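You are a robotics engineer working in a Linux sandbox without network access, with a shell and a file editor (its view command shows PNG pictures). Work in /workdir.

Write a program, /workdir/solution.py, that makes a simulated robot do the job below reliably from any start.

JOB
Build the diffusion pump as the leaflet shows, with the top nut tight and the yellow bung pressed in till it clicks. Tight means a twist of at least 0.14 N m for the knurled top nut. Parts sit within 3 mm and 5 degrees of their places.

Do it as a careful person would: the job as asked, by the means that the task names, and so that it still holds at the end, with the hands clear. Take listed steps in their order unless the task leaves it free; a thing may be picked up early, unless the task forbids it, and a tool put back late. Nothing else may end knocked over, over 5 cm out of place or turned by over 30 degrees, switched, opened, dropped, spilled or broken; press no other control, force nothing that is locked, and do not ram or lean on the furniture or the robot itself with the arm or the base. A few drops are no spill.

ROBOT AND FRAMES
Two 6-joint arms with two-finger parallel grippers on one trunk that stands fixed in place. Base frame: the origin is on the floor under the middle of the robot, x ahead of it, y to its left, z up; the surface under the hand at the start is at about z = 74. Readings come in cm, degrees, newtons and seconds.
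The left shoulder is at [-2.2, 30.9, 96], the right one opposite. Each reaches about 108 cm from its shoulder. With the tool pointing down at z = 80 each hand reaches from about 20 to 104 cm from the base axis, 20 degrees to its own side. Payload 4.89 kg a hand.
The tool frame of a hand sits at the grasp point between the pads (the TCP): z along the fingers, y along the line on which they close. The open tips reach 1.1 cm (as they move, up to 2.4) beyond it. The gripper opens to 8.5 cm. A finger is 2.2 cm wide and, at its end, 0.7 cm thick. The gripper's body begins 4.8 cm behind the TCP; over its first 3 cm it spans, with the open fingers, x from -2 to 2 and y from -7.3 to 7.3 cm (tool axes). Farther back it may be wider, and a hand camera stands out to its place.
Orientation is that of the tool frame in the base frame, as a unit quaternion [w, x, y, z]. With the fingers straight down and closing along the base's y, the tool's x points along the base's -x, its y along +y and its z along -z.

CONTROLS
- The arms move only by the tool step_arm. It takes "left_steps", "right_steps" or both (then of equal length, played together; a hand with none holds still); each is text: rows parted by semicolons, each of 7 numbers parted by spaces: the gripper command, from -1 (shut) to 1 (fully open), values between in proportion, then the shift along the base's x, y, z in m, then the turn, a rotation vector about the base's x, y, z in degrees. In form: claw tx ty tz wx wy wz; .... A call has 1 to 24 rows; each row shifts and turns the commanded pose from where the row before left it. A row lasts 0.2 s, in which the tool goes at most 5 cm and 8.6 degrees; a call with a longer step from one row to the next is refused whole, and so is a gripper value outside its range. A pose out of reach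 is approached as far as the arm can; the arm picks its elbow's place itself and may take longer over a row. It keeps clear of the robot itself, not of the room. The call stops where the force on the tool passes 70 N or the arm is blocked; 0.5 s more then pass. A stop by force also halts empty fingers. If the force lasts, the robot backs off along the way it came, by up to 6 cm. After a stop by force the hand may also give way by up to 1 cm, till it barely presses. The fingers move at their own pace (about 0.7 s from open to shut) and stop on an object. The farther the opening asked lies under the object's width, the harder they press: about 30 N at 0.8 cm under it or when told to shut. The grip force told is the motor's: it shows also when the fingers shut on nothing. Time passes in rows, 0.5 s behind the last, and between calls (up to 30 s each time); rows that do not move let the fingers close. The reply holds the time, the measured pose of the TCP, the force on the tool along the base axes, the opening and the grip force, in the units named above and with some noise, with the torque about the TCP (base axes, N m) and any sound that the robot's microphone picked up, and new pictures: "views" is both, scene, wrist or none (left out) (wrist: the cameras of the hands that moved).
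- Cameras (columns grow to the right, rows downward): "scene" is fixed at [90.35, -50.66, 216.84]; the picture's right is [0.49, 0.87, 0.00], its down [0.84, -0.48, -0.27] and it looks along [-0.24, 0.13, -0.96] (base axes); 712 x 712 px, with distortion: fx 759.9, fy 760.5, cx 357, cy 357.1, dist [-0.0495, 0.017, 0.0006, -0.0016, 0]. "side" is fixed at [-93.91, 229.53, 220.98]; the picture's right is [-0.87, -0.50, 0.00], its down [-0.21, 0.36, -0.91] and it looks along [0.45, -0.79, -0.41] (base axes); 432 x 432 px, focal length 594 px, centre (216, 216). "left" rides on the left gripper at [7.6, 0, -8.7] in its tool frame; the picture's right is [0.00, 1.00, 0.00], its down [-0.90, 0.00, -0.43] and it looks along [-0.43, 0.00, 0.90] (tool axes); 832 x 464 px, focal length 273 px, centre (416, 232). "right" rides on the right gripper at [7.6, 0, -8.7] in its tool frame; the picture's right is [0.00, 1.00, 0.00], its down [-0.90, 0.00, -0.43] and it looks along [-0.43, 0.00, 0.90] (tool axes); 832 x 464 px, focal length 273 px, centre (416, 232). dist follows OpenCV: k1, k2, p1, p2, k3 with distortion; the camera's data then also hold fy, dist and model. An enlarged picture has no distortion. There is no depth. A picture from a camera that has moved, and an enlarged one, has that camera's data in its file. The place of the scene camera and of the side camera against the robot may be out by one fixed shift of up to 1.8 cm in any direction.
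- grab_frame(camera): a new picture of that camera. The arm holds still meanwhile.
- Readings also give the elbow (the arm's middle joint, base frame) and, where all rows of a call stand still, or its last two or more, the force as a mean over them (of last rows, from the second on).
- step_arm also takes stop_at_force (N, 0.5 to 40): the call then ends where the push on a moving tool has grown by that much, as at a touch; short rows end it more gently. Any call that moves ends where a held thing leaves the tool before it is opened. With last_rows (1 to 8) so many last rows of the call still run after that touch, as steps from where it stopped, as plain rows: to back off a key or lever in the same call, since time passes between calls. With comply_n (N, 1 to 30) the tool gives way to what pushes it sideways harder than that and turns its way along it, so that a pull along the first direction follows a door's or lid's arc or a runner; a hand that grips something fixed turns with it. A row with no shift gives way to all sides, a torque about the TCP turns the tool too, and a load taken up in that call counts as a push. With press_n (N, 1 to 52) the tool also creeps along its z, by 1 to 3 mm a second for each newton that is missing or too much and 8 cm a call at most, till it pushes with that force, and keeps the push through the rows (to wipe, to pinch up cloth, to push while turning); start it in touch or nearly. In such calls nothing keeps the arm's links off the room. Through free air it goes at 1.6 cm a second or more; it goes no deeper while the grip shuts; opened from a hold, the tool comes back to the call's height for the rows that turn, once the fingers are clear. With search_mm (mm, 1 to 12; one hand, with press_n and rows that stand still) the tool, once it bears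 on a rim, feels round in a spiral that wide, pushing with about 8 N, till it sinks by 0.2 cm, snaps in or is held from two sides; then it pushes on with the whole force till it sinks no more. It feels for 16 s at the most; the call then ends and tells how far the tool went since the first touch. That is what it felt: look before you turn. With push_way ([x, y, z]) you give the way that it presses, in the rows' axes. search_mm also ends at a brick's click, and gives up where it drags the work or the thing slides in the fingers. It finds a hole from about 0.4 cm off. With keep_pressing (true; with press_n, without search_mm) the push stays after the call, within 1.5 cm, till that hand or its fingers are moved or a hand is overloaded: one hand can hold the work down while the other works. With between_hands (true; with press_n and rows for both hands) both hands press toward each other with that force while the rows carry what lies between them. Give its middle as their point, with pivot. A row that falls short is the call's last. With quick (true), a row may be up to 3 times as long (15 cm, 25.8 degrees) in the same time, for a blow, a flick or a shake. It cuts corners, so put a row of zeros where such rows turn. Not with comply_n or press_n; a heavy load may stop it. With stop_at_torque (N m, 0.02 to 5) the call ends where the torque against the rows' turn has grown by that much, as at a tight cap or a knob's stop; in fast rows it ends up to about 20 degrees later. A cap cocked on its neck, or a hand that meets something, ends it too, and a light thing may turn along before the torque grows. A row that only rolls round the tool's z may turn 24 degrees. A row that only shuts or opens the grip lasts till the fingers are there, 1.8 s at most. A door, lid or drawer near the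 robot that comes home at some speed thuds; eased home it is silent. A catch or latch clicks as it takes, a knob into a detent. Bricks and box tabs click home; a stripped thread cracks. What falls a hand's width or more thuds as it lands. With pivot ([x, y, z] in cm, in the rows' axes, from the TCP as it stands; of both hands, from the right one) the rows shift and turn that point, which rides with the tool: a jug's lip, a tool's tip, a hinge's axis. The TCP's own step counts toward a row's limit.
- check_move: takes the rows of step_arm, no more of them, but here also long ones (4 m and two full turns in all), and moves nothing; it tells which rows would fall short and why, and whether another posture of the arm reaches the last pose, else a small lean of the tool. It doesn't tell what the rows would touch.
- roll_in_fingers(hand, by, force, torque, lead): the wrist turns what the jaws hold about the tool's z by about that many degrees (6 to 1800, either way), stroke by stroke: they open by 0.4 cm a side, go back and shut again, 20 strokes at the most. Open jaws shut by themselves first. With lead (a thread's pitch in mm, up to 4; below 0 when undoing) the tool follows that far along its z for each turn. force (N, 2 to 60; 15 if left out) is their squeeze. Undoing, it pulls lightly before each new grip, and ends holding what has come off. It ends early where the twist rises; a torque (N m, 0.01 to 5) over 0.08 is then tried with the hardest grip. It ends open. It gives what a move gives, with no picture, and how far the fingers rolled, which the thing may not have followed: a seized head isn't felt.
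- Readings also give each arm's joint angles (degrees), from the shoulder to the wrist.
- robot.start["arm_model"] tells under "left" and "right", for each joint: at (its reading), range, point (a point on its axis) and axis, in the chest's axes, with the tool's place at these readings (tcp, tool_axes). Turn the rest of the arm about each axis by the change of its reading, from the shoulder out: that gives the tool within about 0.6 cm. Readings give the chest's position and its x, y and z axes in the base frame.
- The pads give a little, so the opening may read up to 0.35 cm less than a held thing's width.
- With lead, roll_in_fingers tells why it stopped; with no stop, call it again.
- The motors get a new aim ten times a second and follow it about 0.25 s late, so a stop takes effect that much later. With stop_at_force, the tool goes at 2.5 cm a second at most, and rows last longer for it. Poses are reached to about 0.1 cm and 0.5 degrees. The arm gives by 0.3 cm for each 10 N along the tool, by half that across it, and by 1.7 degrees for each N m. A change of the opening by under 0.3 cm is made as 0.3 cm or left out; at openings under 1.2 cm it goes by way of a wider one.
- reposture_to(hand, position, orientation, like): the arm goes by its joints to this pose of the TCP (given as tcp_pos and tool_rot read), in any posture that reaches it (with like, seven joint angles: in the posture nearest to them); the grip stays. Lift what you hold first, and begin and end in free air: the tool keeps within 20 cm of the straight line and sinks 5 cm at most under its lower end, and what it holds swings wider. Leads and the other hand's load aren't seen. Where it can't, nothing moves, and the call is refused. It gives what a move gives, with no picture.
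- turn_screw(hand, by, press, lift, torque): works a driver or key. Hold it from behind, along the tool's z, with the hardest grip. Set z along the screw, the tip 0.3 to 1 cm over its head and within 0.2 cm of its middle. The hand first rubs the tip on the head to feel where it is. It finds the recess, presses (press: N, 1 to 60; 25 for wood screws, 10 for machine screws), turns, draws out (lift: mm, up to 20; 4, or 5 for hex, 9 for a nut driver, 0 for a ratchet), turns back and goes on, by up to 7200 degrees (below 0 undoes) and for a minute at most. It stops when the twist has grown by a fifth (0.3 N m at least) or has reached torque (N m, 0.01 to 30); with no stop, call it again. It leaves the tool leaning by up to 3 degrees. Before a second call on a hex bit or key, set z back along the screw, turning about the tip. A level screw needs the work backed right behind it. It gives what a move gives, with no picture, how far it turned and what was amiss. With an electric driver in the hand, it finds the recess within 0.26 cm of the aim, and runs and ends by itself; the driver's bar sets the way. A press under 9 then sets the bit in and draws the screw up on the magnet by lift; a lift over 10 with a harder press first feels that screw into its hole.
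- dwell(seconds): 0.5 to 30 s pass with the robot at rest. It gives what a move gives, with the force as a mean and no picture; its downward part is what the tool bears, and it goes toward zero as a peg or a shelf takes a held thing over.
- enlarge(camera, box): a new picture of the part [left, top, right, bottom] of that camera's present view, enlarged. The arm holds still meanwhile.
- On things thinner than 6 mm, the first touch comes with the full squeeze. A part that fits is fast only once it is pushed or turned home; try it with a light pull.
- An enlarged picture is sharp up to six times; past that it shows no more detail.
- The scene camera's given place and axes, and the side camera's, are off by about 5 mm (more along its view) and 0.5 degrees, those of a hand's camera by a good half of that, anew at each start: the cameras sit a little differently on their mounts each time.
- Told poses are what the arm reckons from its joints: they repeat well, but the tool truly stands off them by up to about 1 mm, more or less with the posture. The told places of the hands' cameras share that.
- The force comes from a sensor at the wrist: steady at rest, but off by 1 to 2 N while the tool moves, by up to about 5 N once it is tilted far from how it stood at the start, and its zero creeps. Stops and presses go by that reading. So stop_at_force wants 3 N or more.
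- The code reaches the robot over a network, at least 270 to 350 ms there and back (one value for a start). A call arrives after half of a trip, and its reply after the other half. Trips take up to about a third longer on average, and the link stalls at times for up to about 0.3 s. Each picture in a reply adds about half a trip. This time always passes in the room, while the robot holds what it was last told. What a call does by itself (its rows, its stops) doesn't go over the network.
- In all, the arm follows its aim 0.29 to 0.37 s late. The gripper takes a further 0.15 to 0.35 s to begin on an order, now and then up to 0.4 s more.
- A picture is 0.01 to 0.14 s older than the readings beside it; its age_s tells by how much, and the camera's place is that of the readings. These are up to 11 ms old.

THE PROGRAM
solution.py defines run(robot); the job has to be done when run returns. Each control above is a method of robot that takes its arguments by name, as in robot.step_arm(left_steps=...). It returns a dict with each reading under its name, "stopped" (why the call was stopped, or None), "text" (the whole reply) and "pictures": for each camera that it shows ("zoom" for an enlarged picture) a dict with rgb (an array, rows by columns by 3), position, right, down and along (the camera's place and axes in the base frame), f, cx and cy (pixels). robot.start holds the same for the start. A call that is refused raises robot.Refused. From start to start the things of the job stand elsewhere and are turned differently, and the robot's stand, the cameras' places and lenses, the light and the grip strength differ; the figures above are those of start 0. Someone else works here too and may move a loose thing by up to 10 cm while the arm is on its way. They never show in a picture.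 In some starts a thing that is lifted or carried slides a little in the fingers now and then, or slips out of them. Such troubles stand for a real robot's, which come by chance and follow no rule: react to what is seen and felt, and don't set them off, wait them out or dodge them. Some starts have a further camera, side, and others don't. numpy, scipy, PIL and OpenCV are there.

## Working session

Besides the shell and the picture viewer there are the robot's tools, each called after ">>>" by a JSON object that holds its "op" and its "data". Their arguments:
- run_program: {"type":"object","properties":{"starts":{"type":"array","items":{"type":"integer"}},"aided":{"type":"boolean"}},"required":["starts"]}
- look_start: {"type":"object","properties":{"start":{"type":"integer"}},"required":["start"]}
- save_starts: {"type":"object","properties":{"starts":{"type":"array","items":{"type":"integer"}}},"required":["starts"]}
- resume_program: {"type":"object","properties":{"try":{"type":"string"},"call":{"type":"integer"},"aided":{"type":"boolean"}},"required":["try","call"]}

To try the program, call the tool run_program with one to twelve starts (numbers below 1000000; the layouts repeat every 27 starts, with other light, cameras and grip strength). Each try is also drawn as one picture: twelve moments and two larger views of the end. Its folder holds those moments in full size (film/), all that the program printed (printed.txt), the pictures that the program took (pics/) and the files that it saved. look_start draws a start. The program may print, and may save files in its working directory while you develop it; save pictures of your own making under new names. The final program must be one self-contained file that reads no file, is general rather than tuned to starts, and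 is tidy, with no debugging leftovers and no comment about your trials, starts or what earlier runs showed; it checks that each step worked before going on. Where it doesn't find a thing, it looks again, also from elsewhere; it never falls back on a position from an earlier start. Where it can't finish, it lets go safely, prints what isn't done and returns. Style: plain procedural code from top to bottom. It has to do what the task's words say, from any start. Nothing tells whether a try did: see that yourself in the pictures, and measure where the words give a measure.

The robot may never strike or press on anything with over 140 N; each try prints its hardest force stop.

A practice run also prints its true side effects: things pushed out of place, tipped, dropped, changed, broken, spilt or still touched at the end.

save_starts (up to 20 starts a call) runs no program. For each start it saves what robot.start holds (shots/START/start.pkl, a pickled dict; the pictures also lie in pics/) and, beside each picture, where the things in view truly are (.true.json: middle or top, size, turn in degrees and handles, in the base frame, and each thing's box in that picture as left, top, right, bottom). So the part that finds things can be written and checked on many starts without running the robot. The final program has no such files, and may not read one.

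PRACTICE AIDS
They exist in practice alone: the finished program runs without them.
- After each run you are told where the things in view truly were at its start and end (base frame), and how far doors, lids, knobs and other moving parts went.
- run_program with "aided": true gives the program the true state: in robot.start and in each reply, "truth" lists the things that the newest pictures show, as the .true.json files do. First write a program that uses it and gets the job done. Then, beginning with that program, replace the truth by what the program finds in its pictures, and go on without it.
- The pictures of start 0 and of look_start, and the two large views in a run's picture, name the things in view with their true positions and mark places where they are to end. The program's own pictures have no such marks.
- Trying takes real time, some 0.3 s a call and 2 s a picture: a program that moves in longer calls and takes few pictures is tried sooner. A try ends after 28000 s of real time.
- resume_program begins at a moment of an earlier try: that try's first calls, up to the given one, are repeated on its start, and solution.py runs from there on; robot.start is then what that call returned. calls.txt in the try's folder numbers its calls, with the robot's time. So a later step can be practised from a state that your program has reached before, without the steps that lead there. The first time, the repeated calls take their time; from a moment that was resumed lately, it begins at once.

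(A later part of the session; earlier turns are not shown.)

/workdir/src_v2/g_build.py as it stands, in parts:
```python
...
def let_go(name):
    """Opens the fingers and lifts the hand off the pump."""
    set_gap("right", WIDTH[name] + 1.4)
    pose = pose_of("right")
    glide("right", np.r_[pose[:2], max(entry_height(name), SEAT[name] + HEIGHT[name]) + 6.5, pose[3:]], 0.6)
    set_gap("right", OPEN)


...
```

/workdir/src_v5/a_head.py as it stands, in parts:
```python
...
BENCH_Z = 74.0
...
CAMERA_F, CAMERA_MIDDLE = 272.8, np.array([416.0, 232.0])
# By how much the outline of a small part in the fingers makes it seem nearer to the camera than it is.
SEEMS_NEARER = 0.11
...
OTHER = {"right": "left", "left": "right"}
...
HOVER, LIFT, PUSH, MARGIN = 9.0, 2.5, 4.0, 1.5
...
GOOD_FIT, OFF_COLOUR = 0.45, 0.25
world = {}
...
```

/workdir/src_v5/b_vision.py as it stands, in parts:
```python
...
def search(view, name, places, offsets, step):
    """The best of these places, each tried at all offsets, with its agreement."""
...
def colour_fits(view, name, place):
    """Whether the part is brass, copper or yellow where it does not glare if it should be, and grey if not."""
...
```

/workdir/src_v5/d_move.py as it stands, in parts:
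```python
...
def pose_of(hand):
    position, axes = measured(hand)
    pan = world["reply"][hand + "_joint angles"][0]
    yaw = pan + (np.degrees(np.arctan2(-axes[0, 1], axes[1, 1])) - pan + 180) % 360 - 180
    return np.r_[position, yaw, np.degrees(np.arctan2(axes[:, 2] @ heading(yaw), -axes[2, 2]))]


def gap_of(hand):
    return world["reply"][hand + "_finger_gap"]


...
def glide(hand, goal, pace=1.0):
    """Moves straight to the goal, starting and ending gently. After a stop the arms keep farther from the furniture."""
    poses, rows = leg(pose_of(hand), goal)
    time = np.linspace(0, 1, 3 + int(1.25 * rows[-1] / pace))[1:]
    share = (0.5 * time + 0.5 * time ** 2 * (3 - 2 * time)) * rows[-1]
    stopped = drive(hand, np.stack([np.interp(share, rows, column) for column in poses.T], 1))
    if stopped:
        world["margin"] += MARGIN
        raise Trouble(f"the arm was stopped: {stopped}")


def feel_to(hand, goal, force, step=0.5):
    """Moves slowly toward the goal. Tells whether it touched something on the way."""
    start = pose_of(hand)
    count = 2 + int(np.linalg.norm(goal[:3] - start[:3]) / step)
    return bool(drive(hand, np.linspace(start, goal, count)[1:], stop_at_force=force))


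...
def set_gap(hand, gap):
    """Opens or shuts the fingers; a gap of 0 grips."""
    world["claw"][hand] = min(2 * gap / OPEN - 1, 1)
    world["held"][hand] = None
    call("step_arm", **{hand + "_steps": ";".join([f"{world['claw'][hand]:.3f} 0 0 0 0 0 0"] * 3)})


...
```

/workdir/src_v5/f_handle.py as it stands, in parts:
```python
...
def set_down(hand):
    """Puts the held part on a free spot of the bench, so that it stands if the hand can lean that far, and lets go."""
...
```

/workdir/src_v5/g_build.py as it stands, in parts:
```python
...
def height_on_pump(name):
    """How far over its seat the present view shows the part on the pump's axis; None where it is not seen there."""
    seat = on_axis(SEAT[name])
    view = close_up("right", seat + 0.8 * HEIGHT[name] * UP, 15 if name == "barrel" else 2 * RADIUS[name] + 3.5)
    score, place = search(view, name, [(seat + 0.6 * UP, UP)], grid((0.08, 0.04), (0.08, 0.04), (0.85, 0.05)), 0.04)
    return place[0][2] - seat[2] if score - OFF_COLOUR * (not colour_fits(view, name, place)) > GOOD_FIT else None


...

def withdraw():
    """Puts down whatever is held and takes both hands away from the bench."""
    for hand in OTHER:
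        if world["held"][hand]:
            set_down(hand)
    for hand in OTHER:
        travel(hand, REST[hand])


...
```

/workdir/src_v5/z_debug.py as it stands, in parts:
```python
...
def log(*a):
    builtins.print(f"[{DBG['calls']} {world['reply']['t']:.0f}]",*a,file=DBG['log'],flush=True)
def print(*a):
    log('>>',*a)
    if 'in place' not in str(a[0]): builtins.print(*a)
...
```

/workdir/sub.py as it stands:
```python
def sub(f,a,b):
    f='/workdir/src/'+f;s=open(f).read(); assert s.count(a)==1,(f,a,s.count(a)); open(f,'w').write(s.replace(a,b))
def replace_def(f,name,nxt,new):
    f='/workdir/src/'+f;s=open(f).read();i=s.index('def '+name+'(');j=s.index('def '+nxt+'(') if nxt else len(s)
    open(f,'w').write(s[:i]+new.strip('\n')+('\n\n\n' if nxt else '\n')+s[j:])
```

```bash
cd /workdir; python3 - <<'EOF'
from sub import *
sub('a_head.py','''# By how much the outline of a small part in the fingers makes it seem nearer to the camera than it is.''','''# By how much its outline makes a small part that is seen from close by seem nearer than it is.''')
sub('g_build.py','''    return place[0][2] - seat[2] if score - OFF_COLOUR * (not colour_fits(view, name, place)) > GOOD_FIT else None''',
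'''    if score - OFF_COLOUR * (not colour_fits(view, name, place)) < GOOD_FIT:
        return None
    return place[0][2] - seat[2] - SEEMS_NEARER * (name != "barrel")''')
sub('d_move.py','''    if stopped:
        world["margin"] += MARGIN
''','''    if stopped and "left the tool" in stopped and not world["held"][hand]:
        glide(hand, goal, pace)
    elif stopped:
        world["margin"] += MARGIN
''')
EOF
grep -n -A12 "^def glide" src/d_move.py; ./mk.sh
```

```text
71:def glide(hand, goal, pace=1.0):
72-    """Moves straight to the goal, starting and ending gently. After a stop the arms keep farther from the furniture."""
73-    poses, rows = leg(pose_of(hand), goal)
74-    time = np.linspace(0, 1, 3 + int(1.25 * rows[-1] / pace))[1:]
75-    share = (0.5 * time + 0.5 * time ** 2 * (3 - 2 * time)) * rows[-1]
76-    stopped = drive(hand, np.stack([np.interp(share, rows, column) for column in poses.T], 1))
77-    if stopped and "left the tool" in stopped and not world["held"][hand]:
78-        glide(hand, goal, pace)
79-    elif stopped:
80-        world["margin"] += MARGIN
81-        raise Trouble(f"the arm was stopped: {stopped}")
82-
83-
1829 solution.py
```

>>> {"op": "run_program", "data": {"starts": [2022,2023,2024,2025,2026,2027,2028,2029,2030,2031,2032,2033], "aided": true}}

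```text
start 2022: the program ran to its end; ended at 818 s after 334 calls; force stops 0; side effects: none; picture: runs/031_start2022/film.png
truly, at the start (base frame, cm): splash plate middle [74.7, -15.7, 74.4], turned 130.0 degrees; large chimney middle [72.2, -7.7, 75.2], turned -66.0 degrees; large jet skirt middle [75.5, -59.6, 74.7], turned -21.0 degrees; medium chimney middle [66.5, -15.4, 75.1], turned -171.0 degrees; medium jet skirt middle [67.6, -41.1, 74.7], turned -90.0 degrees; small chimney middle [84.6, -27.5, 75.0], turned 162.0 degrees; small jet skirt middle [58.8, -37.5, 74.7], turned -159.0 degrees; copper cold cap middle [86.6, -40.1, 74.8], turned 28.0 degrees; pump barrel middle [83.0, -15.5, 80.2], turned 96.0 degrees; knurled top nut middle [64.3, -24.9, 74.6], turned -119.0 degrees; inlet bung middle [90.7, -60.8, 75.2], turned 114.0 degrees; cap middle [16.7, -64.5, 92.7], turned -171.0 degrees; lab bottle middle [16.7, -64.5, 86.6], turned -171.0 degrees; lab beaker middle [4.8, -64.5, 84.5], turned -178.0 degrees
truly, at the end (base frame, cm): splash plate middle [76.6, -31.0, 77.8], turned -97.0 degrees; large chimney middle [76.7, -31.0, 79.5], turned -72.0 degrees; large jet skirt middle [76.6, -31.0, 80.5], turned -15.0 degrees; medium chimney middle [76.6, -31.0, 82.4], turned -172.0 degrees; medium jet skirt middle [76.6, -30.9, 83.3], turned -90.0 degrees; small jet skirt middle [76.6, -30.9, 85.9], turned -160.0 degrees; pump barrel middle [76.7, -30.9, 83.6], turned 100.0 degrees; knurled top nut middle [76.6, -31.0, 87.3], turned -158.0 degrees; inlet bung middle [76.7, -30.9, 90.3], turned 114.0 degrees; cap middle [16.7, -64.5, 92.7], turned -171.0 degrees
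cold cap: the fingers shut to 0.0 cm, which is not its width
barrel: the barrel slipped out of the fingers
barrel: the barrel slipped out of the fingers
built 11 t 817.8 views 83 real 484

start 2023: the program ran to its end; ended at 892 s after 372 calls; force stops 0; side effects: none; picture: runs/031_start2023/film.png
truly, at the start (base frame, cm): splash plate middle [82.6, -12.9, 74.4], turned -82.0 degrees; large chimney middle [77.8, 2.1, 75.2], turned 71.0 degrees; large jet skirt middle [83.4, -41.3, 74.7], turned 59.0 degrees; medium chimney middle [80.6, -5.6, 75.1], turned -118.0 degrees; medium jet skirt middle [71.3, -55.1, 74.7], turned -87.0 degrees; small chimney middle [63.4, -10.8, 75.0], turned 95.0 degrees; small jet skirt middle [68.8, -16.2, 74.7], turned -146.0 degrees; copper cold cap middle [79.4, -70.9, 74.8], turned -129.0 degrees; pump barrel middle [65.2, -29.1, 80.2], turned 122.0 degrees; knurled top nut middle [76.8, -60.7, 74.6], turned 11.0 degrees; inlet bung middle [72.4, -44.1, 75.2], turned -132.0 degrees
truly, at the end (base frame, cm): splash plate middle [76.6, -31.0, 77.8], turned -83.0 degrees; large chimney middle [76.6, -31.0, 79.5], turned 74.0 degrees; large jet skirt middle [76.6, -31.0, 80.5], turned 76.0 degrees; medium chimney middle [76.7, -31.0, 82.4], turned -118.0 degrees; medium jet skirt middle [76.6, -30.9, 83.3], turned -147.0 degrees; small chimney middle [76.7, -31.0, 85.1], turned 116.0 degrees; small jet skirt middle [76.6, -30.9, 85.9], turned -147.0 degrees; copper cold cap middle [76.6, -31.0, 87.5], turned -129.0 degrees; pump barrel middle [76.6, -31.0, 83.6], turned 125.0 degrees; knurled top nut middle [76.6, -31.0, 87.3], turned -26.0 degrees; inlet bung middle [76.6, -31.0, 90.3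], turned -140.0 degrees; cap middle [16.7, -64.5, 92.7], turned -171.0 degrees
splash plate: the splash plate slipped out of the fingers
splash plate: the splash plate slipped out of the fingers
barrel: the barrel slipped out of the fingers
built 11 t 891.9 views 92 real 532

start 2024: the program ran to its end; ended at 754 s after 301 calls; force stops 0; side effects: none; picture: runs/031_start2024/film.png
truly, at the start (base frame, cm): splash plate middle [88.6, -3.2, 74.4], turned 15.0 degrees; large chimney middle [80.0, -22.8, 75.2], turned 94.0 degrees; large jet skirt middle [49.2, -26.4, 74.7], turned -175.0 degrees; medium chimney middle [79.0, -2.9, 75.1], turned -122.0 degrees; medium jet skirt middle [59.1, -42.4, 74.7], turned -37.0 degrees; small chimney middle [82.4, -9.7, 75.0], turned 6.0 degrees; small jet skirt middle [62.6, -28.9, 74.7], turned -109.0 degrees; copper cold cap middle [75.5, -51.8, 74.8], turned 160.0 degrees; pump barrel middle [59.2, -6.5, 80.2], turned -110.0 degrees; knurled top nut middle [54.9, -31.3, 74.6], turned 145.0 degrees; inlet bung middle [69.4, -44.6, 75.2], turned 80.0 degrees
truly, at the end (base frame, cm): splash plate middle [71.7, -31.0, 77.8], turned 14.0 degrees; large chimney middle [71.7, -31.0, 79.5], turned 96.0 degrees; large jet skirt middle [71.6, -30.9, 80.5], turned -173.0 degrees; medium chimney middle [71.7, -31.0, 82.4], turned -123.0 degrees; medium jet skirt middle [71.6, -30.9, 83.3], turned -37.0 degrees; small chimney middle [71.7, -31.0, 85.1], turned 0.0 degrees; small jet skirt middle [71.7, -31.0, 85.9], turned -109.0 degrees; copper cold cap middle [71.7, -30.9, 87.5], turned 160.0 degrees; pump barrel middle [71.7, -31.0, 83.6], turned -111.0 degrees; knurled top nut middle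 [71.6, -31.0, 87.3], turned 112.0 degrees; inlet bung middle [71.7, -31.0, 90.3], turned 50.0 degrees
built 11 t 754.2 views 74 real 447

start 2025: the program ran to its end; ended at 756 s after 282 calls; force stops 0; side effects: none; picture: runs/031_start2025/film.png
truly, at the start (base frame, cm): splash plate middle [41.5, -14.3, 74.4], turned -28.0 degrees; large chimney middle [53.2, -31.1, 75.2], turned -137.0 degrees; large jet skirt middle [84.9, -68.6, 74.7], turned -70.0 degrees; medium chimney middle [60.9, -17.4, 75.1], turned 132.0 degrees; medium jet skirt middle [77.8, -60.0, 74.7], turned -1.0 degrees; small chimney middle [51.7, -17.4, 75.0], turned 76.0 degrees; small jet skirt middle [70.5, -41.7, 74.7], turned -50.0 degrees; copper cold cap middle [76.6, -36.6, 74.8], turned -46.0 degrees; pump barrel middle [69.3, -3.8, 80.2], turned -135.0 degrees; knurled top nut middle [57.9, -38.4, 74.6], turned 116.0 degrees; inlet bung middle [60.0, -52.5, 75.2], turned -130.0 degrees
truly, at the end (base frame, cm): splash plate middle [66.6, -30.9, 77.8], turned -27.0 degrees; large chimney middle [66.6, -31.0, 79.5], turned -145.0 degrees; large jet skirt middle [66.6, -31.0, 80.5], turned -73.0 degrees; medium chimney middle [66.7, -30.9, 82.4], turned 132.0 degrees; medium jet skirt middle [66.6, -30.9, 83.3], turned -2.0 degrees; small chimney middle [66.6, -30.9, 85.1], turned 74.0 degrees; small jet skirt middle [66.6, -31.0, 85.9], turned -6.0 degrees; copper cold cap middle [66.7, -31.0, 87.5], turned -46.0 degrees; pump barrel middle [66.6, -31.0, 83.6], turned -135.0 degrees; knurled top nut middle [66.6, -31.0, 87.3], turned 79.0 degrees; inlet bung middle [66.6, -31.0, 90.3], turned -129.0 degrees
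built 11 t 756.0 views 71 real 460

start 2026: the program ran to its end; ended at 738 s after 287 calls; force stops 0; side effects: none; picture: runs/031_start2026/film.png
truly, at the start (base frame, cm): splash plate middle [77.9, -2.3, 74.4], turned 65.0 degrees; large chimney middle [50.8, -27.1, 75.2], turned 12.0 degrees; large jet skirt middle [63.7, -45.9, 74.7], turned -16.0 degrees; medium chimney middle [68.3, -6.7, 75.1], turned 163.0 degrees; medium jet skirt middle [79.7, -48.8, 74.7], turned -47.0 degrees; small chimney middle [62.6, -2.9, 75.0], turned 103.0 degrees; small jet skirt middle [65.5, -54.1, 74.7], turned -63.0 degrees; copper cold cap middle [81.2, -69.4, 74.8], turned -46.0 degrees; pump barrel middle [67.5, -17.6, 80.2], turned -167.0 degrees; knurled top nut middle [52.9, -45.1, 74.6], turned 170.0 degrees; inlet bung middle [80.7, -37.6, 75.2], turned 142.0 degrees; lab bottle middle [11.7, -64.5, 86.6], turned -171.0 degrees
truly, at the end (base frame, cm): splash plate middle [71.6, -31.0, 77.8], turned 67.0 degrees; large chimney middle [71.6, -30.9, 79.5], turned 6.0 degrees; large jet skirt middle [71.6, -31.0, 80.5], turned -13.0 degrees; medium chimney middle [71.6, -31.0, 82.4], turned 144.0 degrees; medium jet skirt middle [71.7, -31.0, 83.3], turned -45.0 degrees; small chimney middle [71.6, -30.9, 85.1], turned 105.0 degrees; small jet skirt middle [71.5, -31.0, 85.9], turned -63.0 degrees; copper cold cap middle [71.6, -30.9, 87.5], turned -46.0 degrees; pump barrel middle [71.6, -31.0, 83.6], turned -168.0 degrees; knurled top nut middle [71.6, -31.0, 87.3], turned 130.0 degrees; inlet bung middle [71.6, -31.0, 90.3], turned 135.0 degrees
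built 11 t 737.5 views 72 real 453

start 2027: the program ran to its end; ended at 776 s after 296 calls; force stops 0; side effects: none; picture: runs/031_start2027/film.png
truly, at the start (base frame, cm): splash plate middle [73.4, -40.9, 74.4], turned -3.0 degrees; large chimney middle [57.1, -19.4, 75.2], turned -104.0 degrees; large jet skirt middle [64.1, -47.2, 74.7], turned -164.0 degrees; medium chimney middle [55.5, -27.7, 75.1], turned 99.0 degrees; medium jet skirt middle [63.6, -73.2, 74.7], turned -107.0 degrees; small chimney middle [67.2, 5.1, 75.0], turned 85.0 degrees; small jet skirt middle [76.6, -28.3, 74.7], turned 68.0 degrees; copper cold cap middle [87.4, -57.6, 74.8], turned 152.0 degrees; pump barrel middle [50.5, -1.2, 80.2], turned 35.0 degrees; knurled top nut middle [49.8, -30.3, 74.6], turned -130.0 degrees; inlet bung middle [57.3, -57.3, 75.2], turned -20.0 degrees; cap middle [6.7, -64.5, 92.7], turned -171.0 degrees
truly, at the end (base frame, cm): splash plate middle [66.6, -31.0, 77.8], turned 19.0 degrees; large chimney middle [66.6, -30.9, 79.5], turned -107.0 degrees; large jet skirt middle [66.6, -31.0, 80.5], turned -179.0 degrees; medium chimney middle [66.6, -31.0, 82.4], turned 100.0 degrees; medium jet skirt middle [66.6, -30.9, 83.3], turned -99.0 degrees; small chimney middle [66.6, -31.0, 85.1], turned 84.0 degrees; small jet skirt middle [66.6, -31.0, 85.9], turned 82.0 degrees; copper cold cap middle [66.6, -31.0, 87.5], turned -148.0 degrees; pump barrel middle [66.6, -31.0, 83.6], turned 35.0 degrees; knurled top nut middle [66.6, -31.0, 87.3], turned -171.0 degrees; inlet bung middle [66.6, -31.0, 90.3], turned -20.0 degrees
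built 11 t 775.9 views 71 real 465

start 2028: the program ran to its end; ended at 862 s after 356 calls; force stops 0; side effects: none; picture: runs/031_start2028/film.png
truly, at the start (base frame, cm): splash plate middle [76.6, 8.9, 74.4], turned -168.0 degrees; large chimney middle [80.1, -13.9, 75.2], turned -26.0 degrees; large jet skirt middle [85.2, -35.9, 74.7], turned 144.0 degrees; medium chimney middle [66.9, -19.5, 75.1], turned -105.0 degrees; medium jet skirt middle [72.6, -59.0, 74.7], turned -168.0 degrees; small chimney middle [69.4, -7.2, 75.0], turned 28.0 degrees; small jet skirt middle [71.6, -66.5, 74.7], turned 177.0 degrees; copper cold cap middle [86.8, -69.8, 74.8], turned -90.0 degrees; pump barrel middle [65.2, -39.9, 80.2], turned 121.0 degrees; knurled top nut middle [86.4, -43.3, 74.6], turned -19.0 degrees; inlet bung middle [63.3, -55.5, 75.2], turned -96.0 degrees; cap middle [16.7, -64.5, 92.7], turned -171.0 degrees; lab bottle middle [16.7, -64.5, 86.6], turned -171.0 degrees
truly, at the end (base frame, cm): splash plate middle [76.6, -31.0, 77.8], turned -160.0 degrees; large chimney middle [76.6, -30.9, 79.5], turned -30.0 degrees; large jet skirt middle [76.6, -31.0, 80.5], turned 148.0 degrees; medium chimney middle [76.7, -30.9, 82.4], turned -106.0 degrees; medium jet skirt middle [76.6, -30.9, 83.3], turned -175.0 degrees; small chimney middle [76.6, -30.9, 85.1], turned 29.0 degrees; small jet skirt middle [76.6, -31.0, 85.9], turned 146.0 degrees; copper cold cap middle [76.6, -30.9, 87.5], turned -90.0 degrees; pump barrel middle [76.6, -31.0, 83.6], turned 122.0 degrees; knurled top nut middle [76.6, -31.0, 87.3], turned -59.0 degrees; inlet bung middle [76.6, -31.0, 90.3], turned 57.0 degrees; cap middle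 [16.7, -64.5, 92.7], turned -171.0 degrees
large skirt: the fingers shut to 0.0 cm, which is not its width
built 11 t 862.1 views 89 real 511

start 2029: the program ran to its end; ended at 757 s after 292 calls; force stops 0; side effects: none; picture: runs/031_start2029/film.png
truly, at the start (base frame, cm): splash plate middle [73.9, -11.5, 74.4], turned 129.0 degrees; large chimney middle [80.3, 0.6, 75.2], turned 160.0 degrees; large jet skirt middle [76.3, -59.5, 74.7], turned -142.0 degrees; medium chimney middle [57.7, -37.4, 75.1], turned -93.0 degrees; medium jet skirt middle [79.0, -72.2, 74.7], turned 109.0 degrees; small chimney middle [64.8, -17.2, 75.0], turned 13.0 degrees; small jet skirt middle [66.9, -47.6, 74.7], turned 91.0 degrees; copper cold cap middle [78.6, -44.7, 74.8], turned -114.0 degrees; pump barrel middle [56.6, -5.2, 80.2], turned 107.0 degrees; knurled top nut middle [60.2, -57.0, 74.6], turned -7.0 degrees; inlet bung middle [64.6, -39.2, 75.2], turned 108.0 degrees; cap middle [11.7, -64.5, 92.7], turned -171.0 degrees; lab bottle middle [11.7, -64.5, 86.6], turned -171.0 degrees
truly, at the end (base frame, cm): splash plate middle [71.7, -31.0, 77.8], turned 136.0 degrees; large chimney middle [71.6, -30.9, 79.5], turned 158.0 degrees; large jet skirt middle [71.6, -31.0, 80.5], turned -139.0 degrees; medium chimney middle [71.6, -31.0, 82.4], turned -93.0 degrees; medium jet skirt middle [71.6, -31.0, 83.3], turned 109.0 degrees; small chimney middle [71.6, -31.0, 85.1], turned 13.0 degrees; small jet skirt middle [71.6, -31.0, 85.9], turned 91.0 degrees; copper cold cap middle [71.6, -31.0, 87.5], turned -114.0 degrees; pump barrel middle [71.7, -31.0, 83.6], turned 107.0 degrees; knurled top nut middle [71.6, -31.0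, 87.3], turned -46.0 degrees; inlet bung middle [71.7, -31.0, 90.3], turned 101.0 degrees
built 11 t 756.6 views 74 real 449

start 2030: the program ran to its end; ended at 711 s after 274 calls; force stops 0; side effects: none; picture: runs/031_start2030/film.png
truly, at the start (base frame, cm): splash plate middle [59.7, -9.1, 74.4], turned -153.0 degrees; large chimney middle [76.8, -17.2, 75.2], turned 128.0 degrees; large jet skirt middle [66.9, -21.5, 74.7], turned 167.0 degrees; medium chimney middle [53.5, -28.0, 75.1], turned -95.0 degrees; medium jet skirt middle [80.9, -57.4, 74.7], turned -78.0 degrees; small chimney middle [83.2, -16.9, 75.0], turned -61.0 degrees; small jet skirt middle [60.5, -43.4, 74.7], turned -138.0 degrees; copper cold cap middle [81.0, -70.6, 74.8], turned -36.0 degrees; pump barrel middle [79.8, -28.8, 80.2], turned -156.0 degrees; knurled top nut middle [73.8, -56.6, 74.6], turned 87.0 degrees; inlet bung middle [81.8, -44.4, 75.2], turned -159.0 degrees
truly, at the end (base frame, cm): splash plate middle [71.6, -36.0, 77.8], turned -154.0 degrees; large chimney middle [71.6, -36.0, 79.5], turned 140.0 degrees; large jet skirt middle [71.7, -36.0, 80.5], turned 162.0 degrees; medium chimney middle [71.7, -36.0, 82.4], turned -96.0 degrees; medium jet skirt middle [71.6, -35.9, 83.3], turned -78.0 degrees; small chimney middle [71.6, -36.0, 85.1], turned -62.0 degrees; small jet skirt middle [71.6, -36.0, 85.9], turned -138.0 degrees; copper cold cap middle [71.6, -35.9, 87.5], turned -36.0 degrees; pump barrel middle [71.7, -36.0, 83.6], turned -156.0 degrees; knurled top nut middle [71.6, -36.0, 87.3], turned 39.0 degrees; inlet bung middle [71.7, -36.0, 90.3], turned -159.0 degrees
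built 11 t 710.9 views 65 real 430

start 2031: the program ran to its end; ended at 828 s after 340 calls; force stops 0; side effects: none; picture: runs/031_start2031/film.png
truly, at the start (base frame, cm): splash plate middle [48.2, -15.7, 74.4], turned 131.0 degrees; large chimney middle [61.3, 5.4, 75.2], turned -90.0 degrees; large jet skirt middle [46.0, -54.2, 74.7], turned -143.0 degrees; medium chimney middle [73.3, -42.1, 75.1], turned 99.0 degrees; medium jet skirt middle [76.0, -53.1, 74.7], turned -34.0 degrees; small chimney middle [56.8, -43.2, 75.0], turned 24.0 degrees; small jet skirt middle [92.4, -54.8, 74.7], turned 83.0 degrees; copper cold cap middle [68.3, -42.9, 74.8], turned -2.0 degrees; pump barrel middle [55.0, -24.6, 80.2], turned -8.0 degrees; knurled top nut middle [80.8, -58.9, 74.6], turned 1.0 degrees; inlet bung middle [63.8, -54.0, 75.2], turned -8.0 degrees
truly, at the end (base frame, cm): splash plate middle [66.6, -30.9, 77.8], turned 135.0 degrees; large chimney middle [66.6, -31.0, 79.5], turned -89.0 degrees; large jet skirt middle [66.6, -31.0, 80.5], turned -180.0 degrees; medium chimney middle [66.7, -31.0, 82.4], turned 100.0 degrees; medium jet skirt middle [66.6, -30.9, 83.3], turned -34.0 degrees; small chimney middle [66.6, -31.0, 85.1], turned 24.0 degrees; small jet skirt middle [66.6, -31.0, 85.9], turned 22.0 degrees; copper cold cap middle [66.6, -30.9, 87.5], turned 51.0 degrees; pump barrel middle [66.6, -30.9, 83.6], turned -8.0 degrees; knurled top nut middle [66.6, -31.0, 87.3], turned -41.0 degrees; inlet bung middle [66.6, -30.9, 90.3], turned -10.0 degrees
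bung: the fingers shut to 0.0 cm, which is not its width
built 11 t 828.0 views 90 real 501

start 2032: the program ran to its end; ended at 792 s after 312 calls; force stops 0; side effects: none; picture: runs/031_start2032/film.png
truly, at the start (base frame, cm): splash plate middle [63.3, -13.5, 74.4], turned 99.0 degrees; large chimney middle [87.2, -31.3, 75.2], turned 74.0 degrees; large jet skirt middle [100.3, -62.7, 74.7], turned -104.0 degrees; medium chimney middle [79.8, -17.5, 75.1], turned -80.0 degrees; medium jet skirt middle [59.8, -60.1, 74.7], turned -76.0 degrees; small chimney middle [75.3, 0.2, 75.0], turned 5.0 degrees; small jet skirt middle [84.8, -51.7, 74.7], turned 48.0 degrees; copper cold cap middle [73.1, -48.8, 74.8], turned 132.0 degrees; pump barrel middle [63.1, 5.0, 80.2], turned -105.0 degrees; knurled top nut middle [78.8, -54.2, 74.6], turned 53.0 degrees; inlet bung middle [71.4, -18.7, 75.2], turned -151.0 degrees; cap middle [16.7, -64.5, 92.7], turned -171.0 degrees
truly, at the end (base frame, cm): splash plate middle [76.6, -31.0, 77.8], turned 104.0 degrees; large chimney middle [76.6, -30.9, 79.5], turned 100.0 degrees; large jet skirt middle [76.6, -31.0, 80.5], turned -141.0 degrees; medium chimney middle [76.6, -31.0, 82.4], turned -79.0 degrees; medium jet skirt middle [76.7, -31.0, 83.3], turned -135.0 degrees; small chimney middle [76.6, -30.9, 85.1], turned 0.0 degrees; small jet skirt middle [76.6, -30.9, 85.9], turned 47.0 degrees; copper cold cap middle [76.5, -31.0, 87.5], turned 131.0 degrees; pump barrel middle [76.5, -31.0, 83.6], turned -105.0 degrees; knurled top nut middle [76.6, -31.0, 87.3], turned 13.0 degrees; inlet bung middle [76.5, -31.0, 90.3], turned -152.0 degrees; cap middle [16.7, -64.5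, 92.7], turned -171.0 degrees
large skirt: the large skirt slipped out of the fingers
built 11 t 791.9 views 76 real 480

start 2033: the program ran to its end; ended at 1032 s after 420 calls; force stops 0; side effects: none; picture: runs/031_start2033/film.png
truly, at the start (base frame, cm): splash plate middle [89.0, 6.2, 74.4], turned -78.0 degrees; large chimney middle [67.1, 1.1, 75.2], turned -54.0 degrees; large jet skirt middle [75.5, -42.9, 74.7], turned -13.0 degrees; medium chimney middle [80.5, -5.2, 75.1], turned -98.0 degrees; medium jet skirt middle [74.9, -70.8, 74.7], turned -25.0 degrees; small chimney middle [93.7, -19.0, 75.0], turned 47.0 degrees; small jet skirt middle [75.5, -17.9, 74.7], turned 111.0 degrees; copper cold cap middle [89.3, -52.0, 74.8], turned 77.0 degrees; pump barrel middle [82.8, -16.8, 80.2], turned -179.0 degrees; knurled top nut middle [104.2, -56.4, 74.6], turned 32.0 degrees; inlet bung middle [93.9, -69.2, 75.2], turned -81.0 degrees; cap middle [26.7, -64.5, 92.7], turned -171.0 degrees; lab bottle middle [26.7, -64.5, 86.6], turned -171.0 degrees; lab beaker middle [14.8, -64.5, 84.5], turned -178.0 degrees
truly, at the end (base frame, cm): splash plate middle [86.6, -31.0, 77.8], turned -131.0 degrees; large chimney middle [86.6, -31.0, 79.5], turned -56.0 degrees; large jet skirt middle [86.6, -31.0, 80.5], turned -17.0 degrees; medium chimney middle [86.6, -31.0, 82.4], turned -105.0 degrees; medium jet skirt middle [86.5, -31.0, 83.3], turned 48.0 degrees; small jet skirt middle [86.6, -30.9, 85.9], turned 169.0 degrees; copper cold cap middle [86.6, -31.0, 87.5], turned 153.0 degrees; pump barrel middle [86.6, -31.0, 83.6], turned -179.0 degrees; inlet bung middle [86.6, -31.0, 90.3], turned -79.0 degrees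; cap middle [26.7, -64.5, 92.7], turned -171.0 degrees; lab bottle middle [26.7, -64.5, 86.6], turned -171.0 degrees
built 11 t 1032.0 views 95 real 643
```

```bash
cd /workdir; python3 - <<'EOF'
from sub import *
sub('g_build.py','''def withdraw():
    """Puts down whatever is held and takes both hands away from the bench."""
    for hand in OTHER:
        if world["held"][hand]:
            set_down(hand)
''','''def let_go(hand):
    """Puts the held part on a free spot, or else lowers it by feel on to whatever is under it."""
    try:
        set_down(hand)
    except Trouble:
        if world["held"][hand]:
            pose = pose_of(hand)
            feel_to(hand, np.r_[pose[:2], BENCH_Z, pose[3:]], 5)
            set_gap(hand, gap_of(hand) + 2.4)
            glide(hand, pose, 0.6)


def withdraw():
    """Puts down whatever is held and takes both hands away from the bench."""
    for hand in OTHER:
        if world["held"][hand]:
            let_go(hand)
''')
EOF
./mk.sh
cat > chk.py <<'EOF'
import sys,glob,re
Z=dict(zip(['splash plate','large chimney','large skirt','medium chimney','medium skirt','small chimney','small skirt','top nut','cold cap','barrel','bung'],[77.8,79.5,80.5,82.4,83.3,85.1,85.9,87.3,87.5,83.6,90.3]))
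for f in sorted(glob.glob(f'runs/{sys.argv[1]}_*/log.txt')):
    T={};ev=[]
    for l in open(f):
        m=re.search(r'seat ([a-z ]+) \S+ \S+ .*TRUE \[(.*)\] (\d+)',l)
        if m: T[m.group(1)]=(eval(m.group(2)),int(m.group(3)))
        if '>>' in l and not re.search('in place|set down|slipped out|shut to 0.0',l): ev.append(l.strip()[:150])
        if 'truth moved' in l: ev.append(l.strip()[:150])
    bad=[(n,T.get(n)) for n in Z if n not in T or abs(T[n][0][2]-Z[n])>0.11 or T[n][1]>2]
    print(f.split('/')[1],'OK' if not bad else bad,*ev,sep='\n    ' if ev else ' ')
EOF
for b in 029 030 031; do python3 chk.py $b | grep -v "OK$" ; done
```

```text
1841 solution.py
029_start2006
    [254 517] >> small chimney: caught 2.3 cm too high
029_start2008
    [90 179] >> large skirt: there is no clear way for the arm
029_start303
    [115 226] >> meet (array([48.39,  3.17, 96.  ]), np.float64(30.0))
    [130 270] >> handed left ('large skirt', array([-0.02, -0.  ,  2.26]), array([ 0.,  0., -1.]))
030_start2011
    [274 718] >> meet (array([53.61,  3.82, 96.  ]), np.float64(40.0))
    [288 759] >> handed left ('cold cap', array([0.09, 0.  , 2.47]), array([-0.,  0., -1.]))
030_start2012
    [181 362] >> small chimney: caught 2.1 cm too high
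030_start2017
    [292 731] >> cold cap: the arm was stopped: stopped in row 1 (right hand): the held thing left the tool; the commanded pose is now the measured one
```

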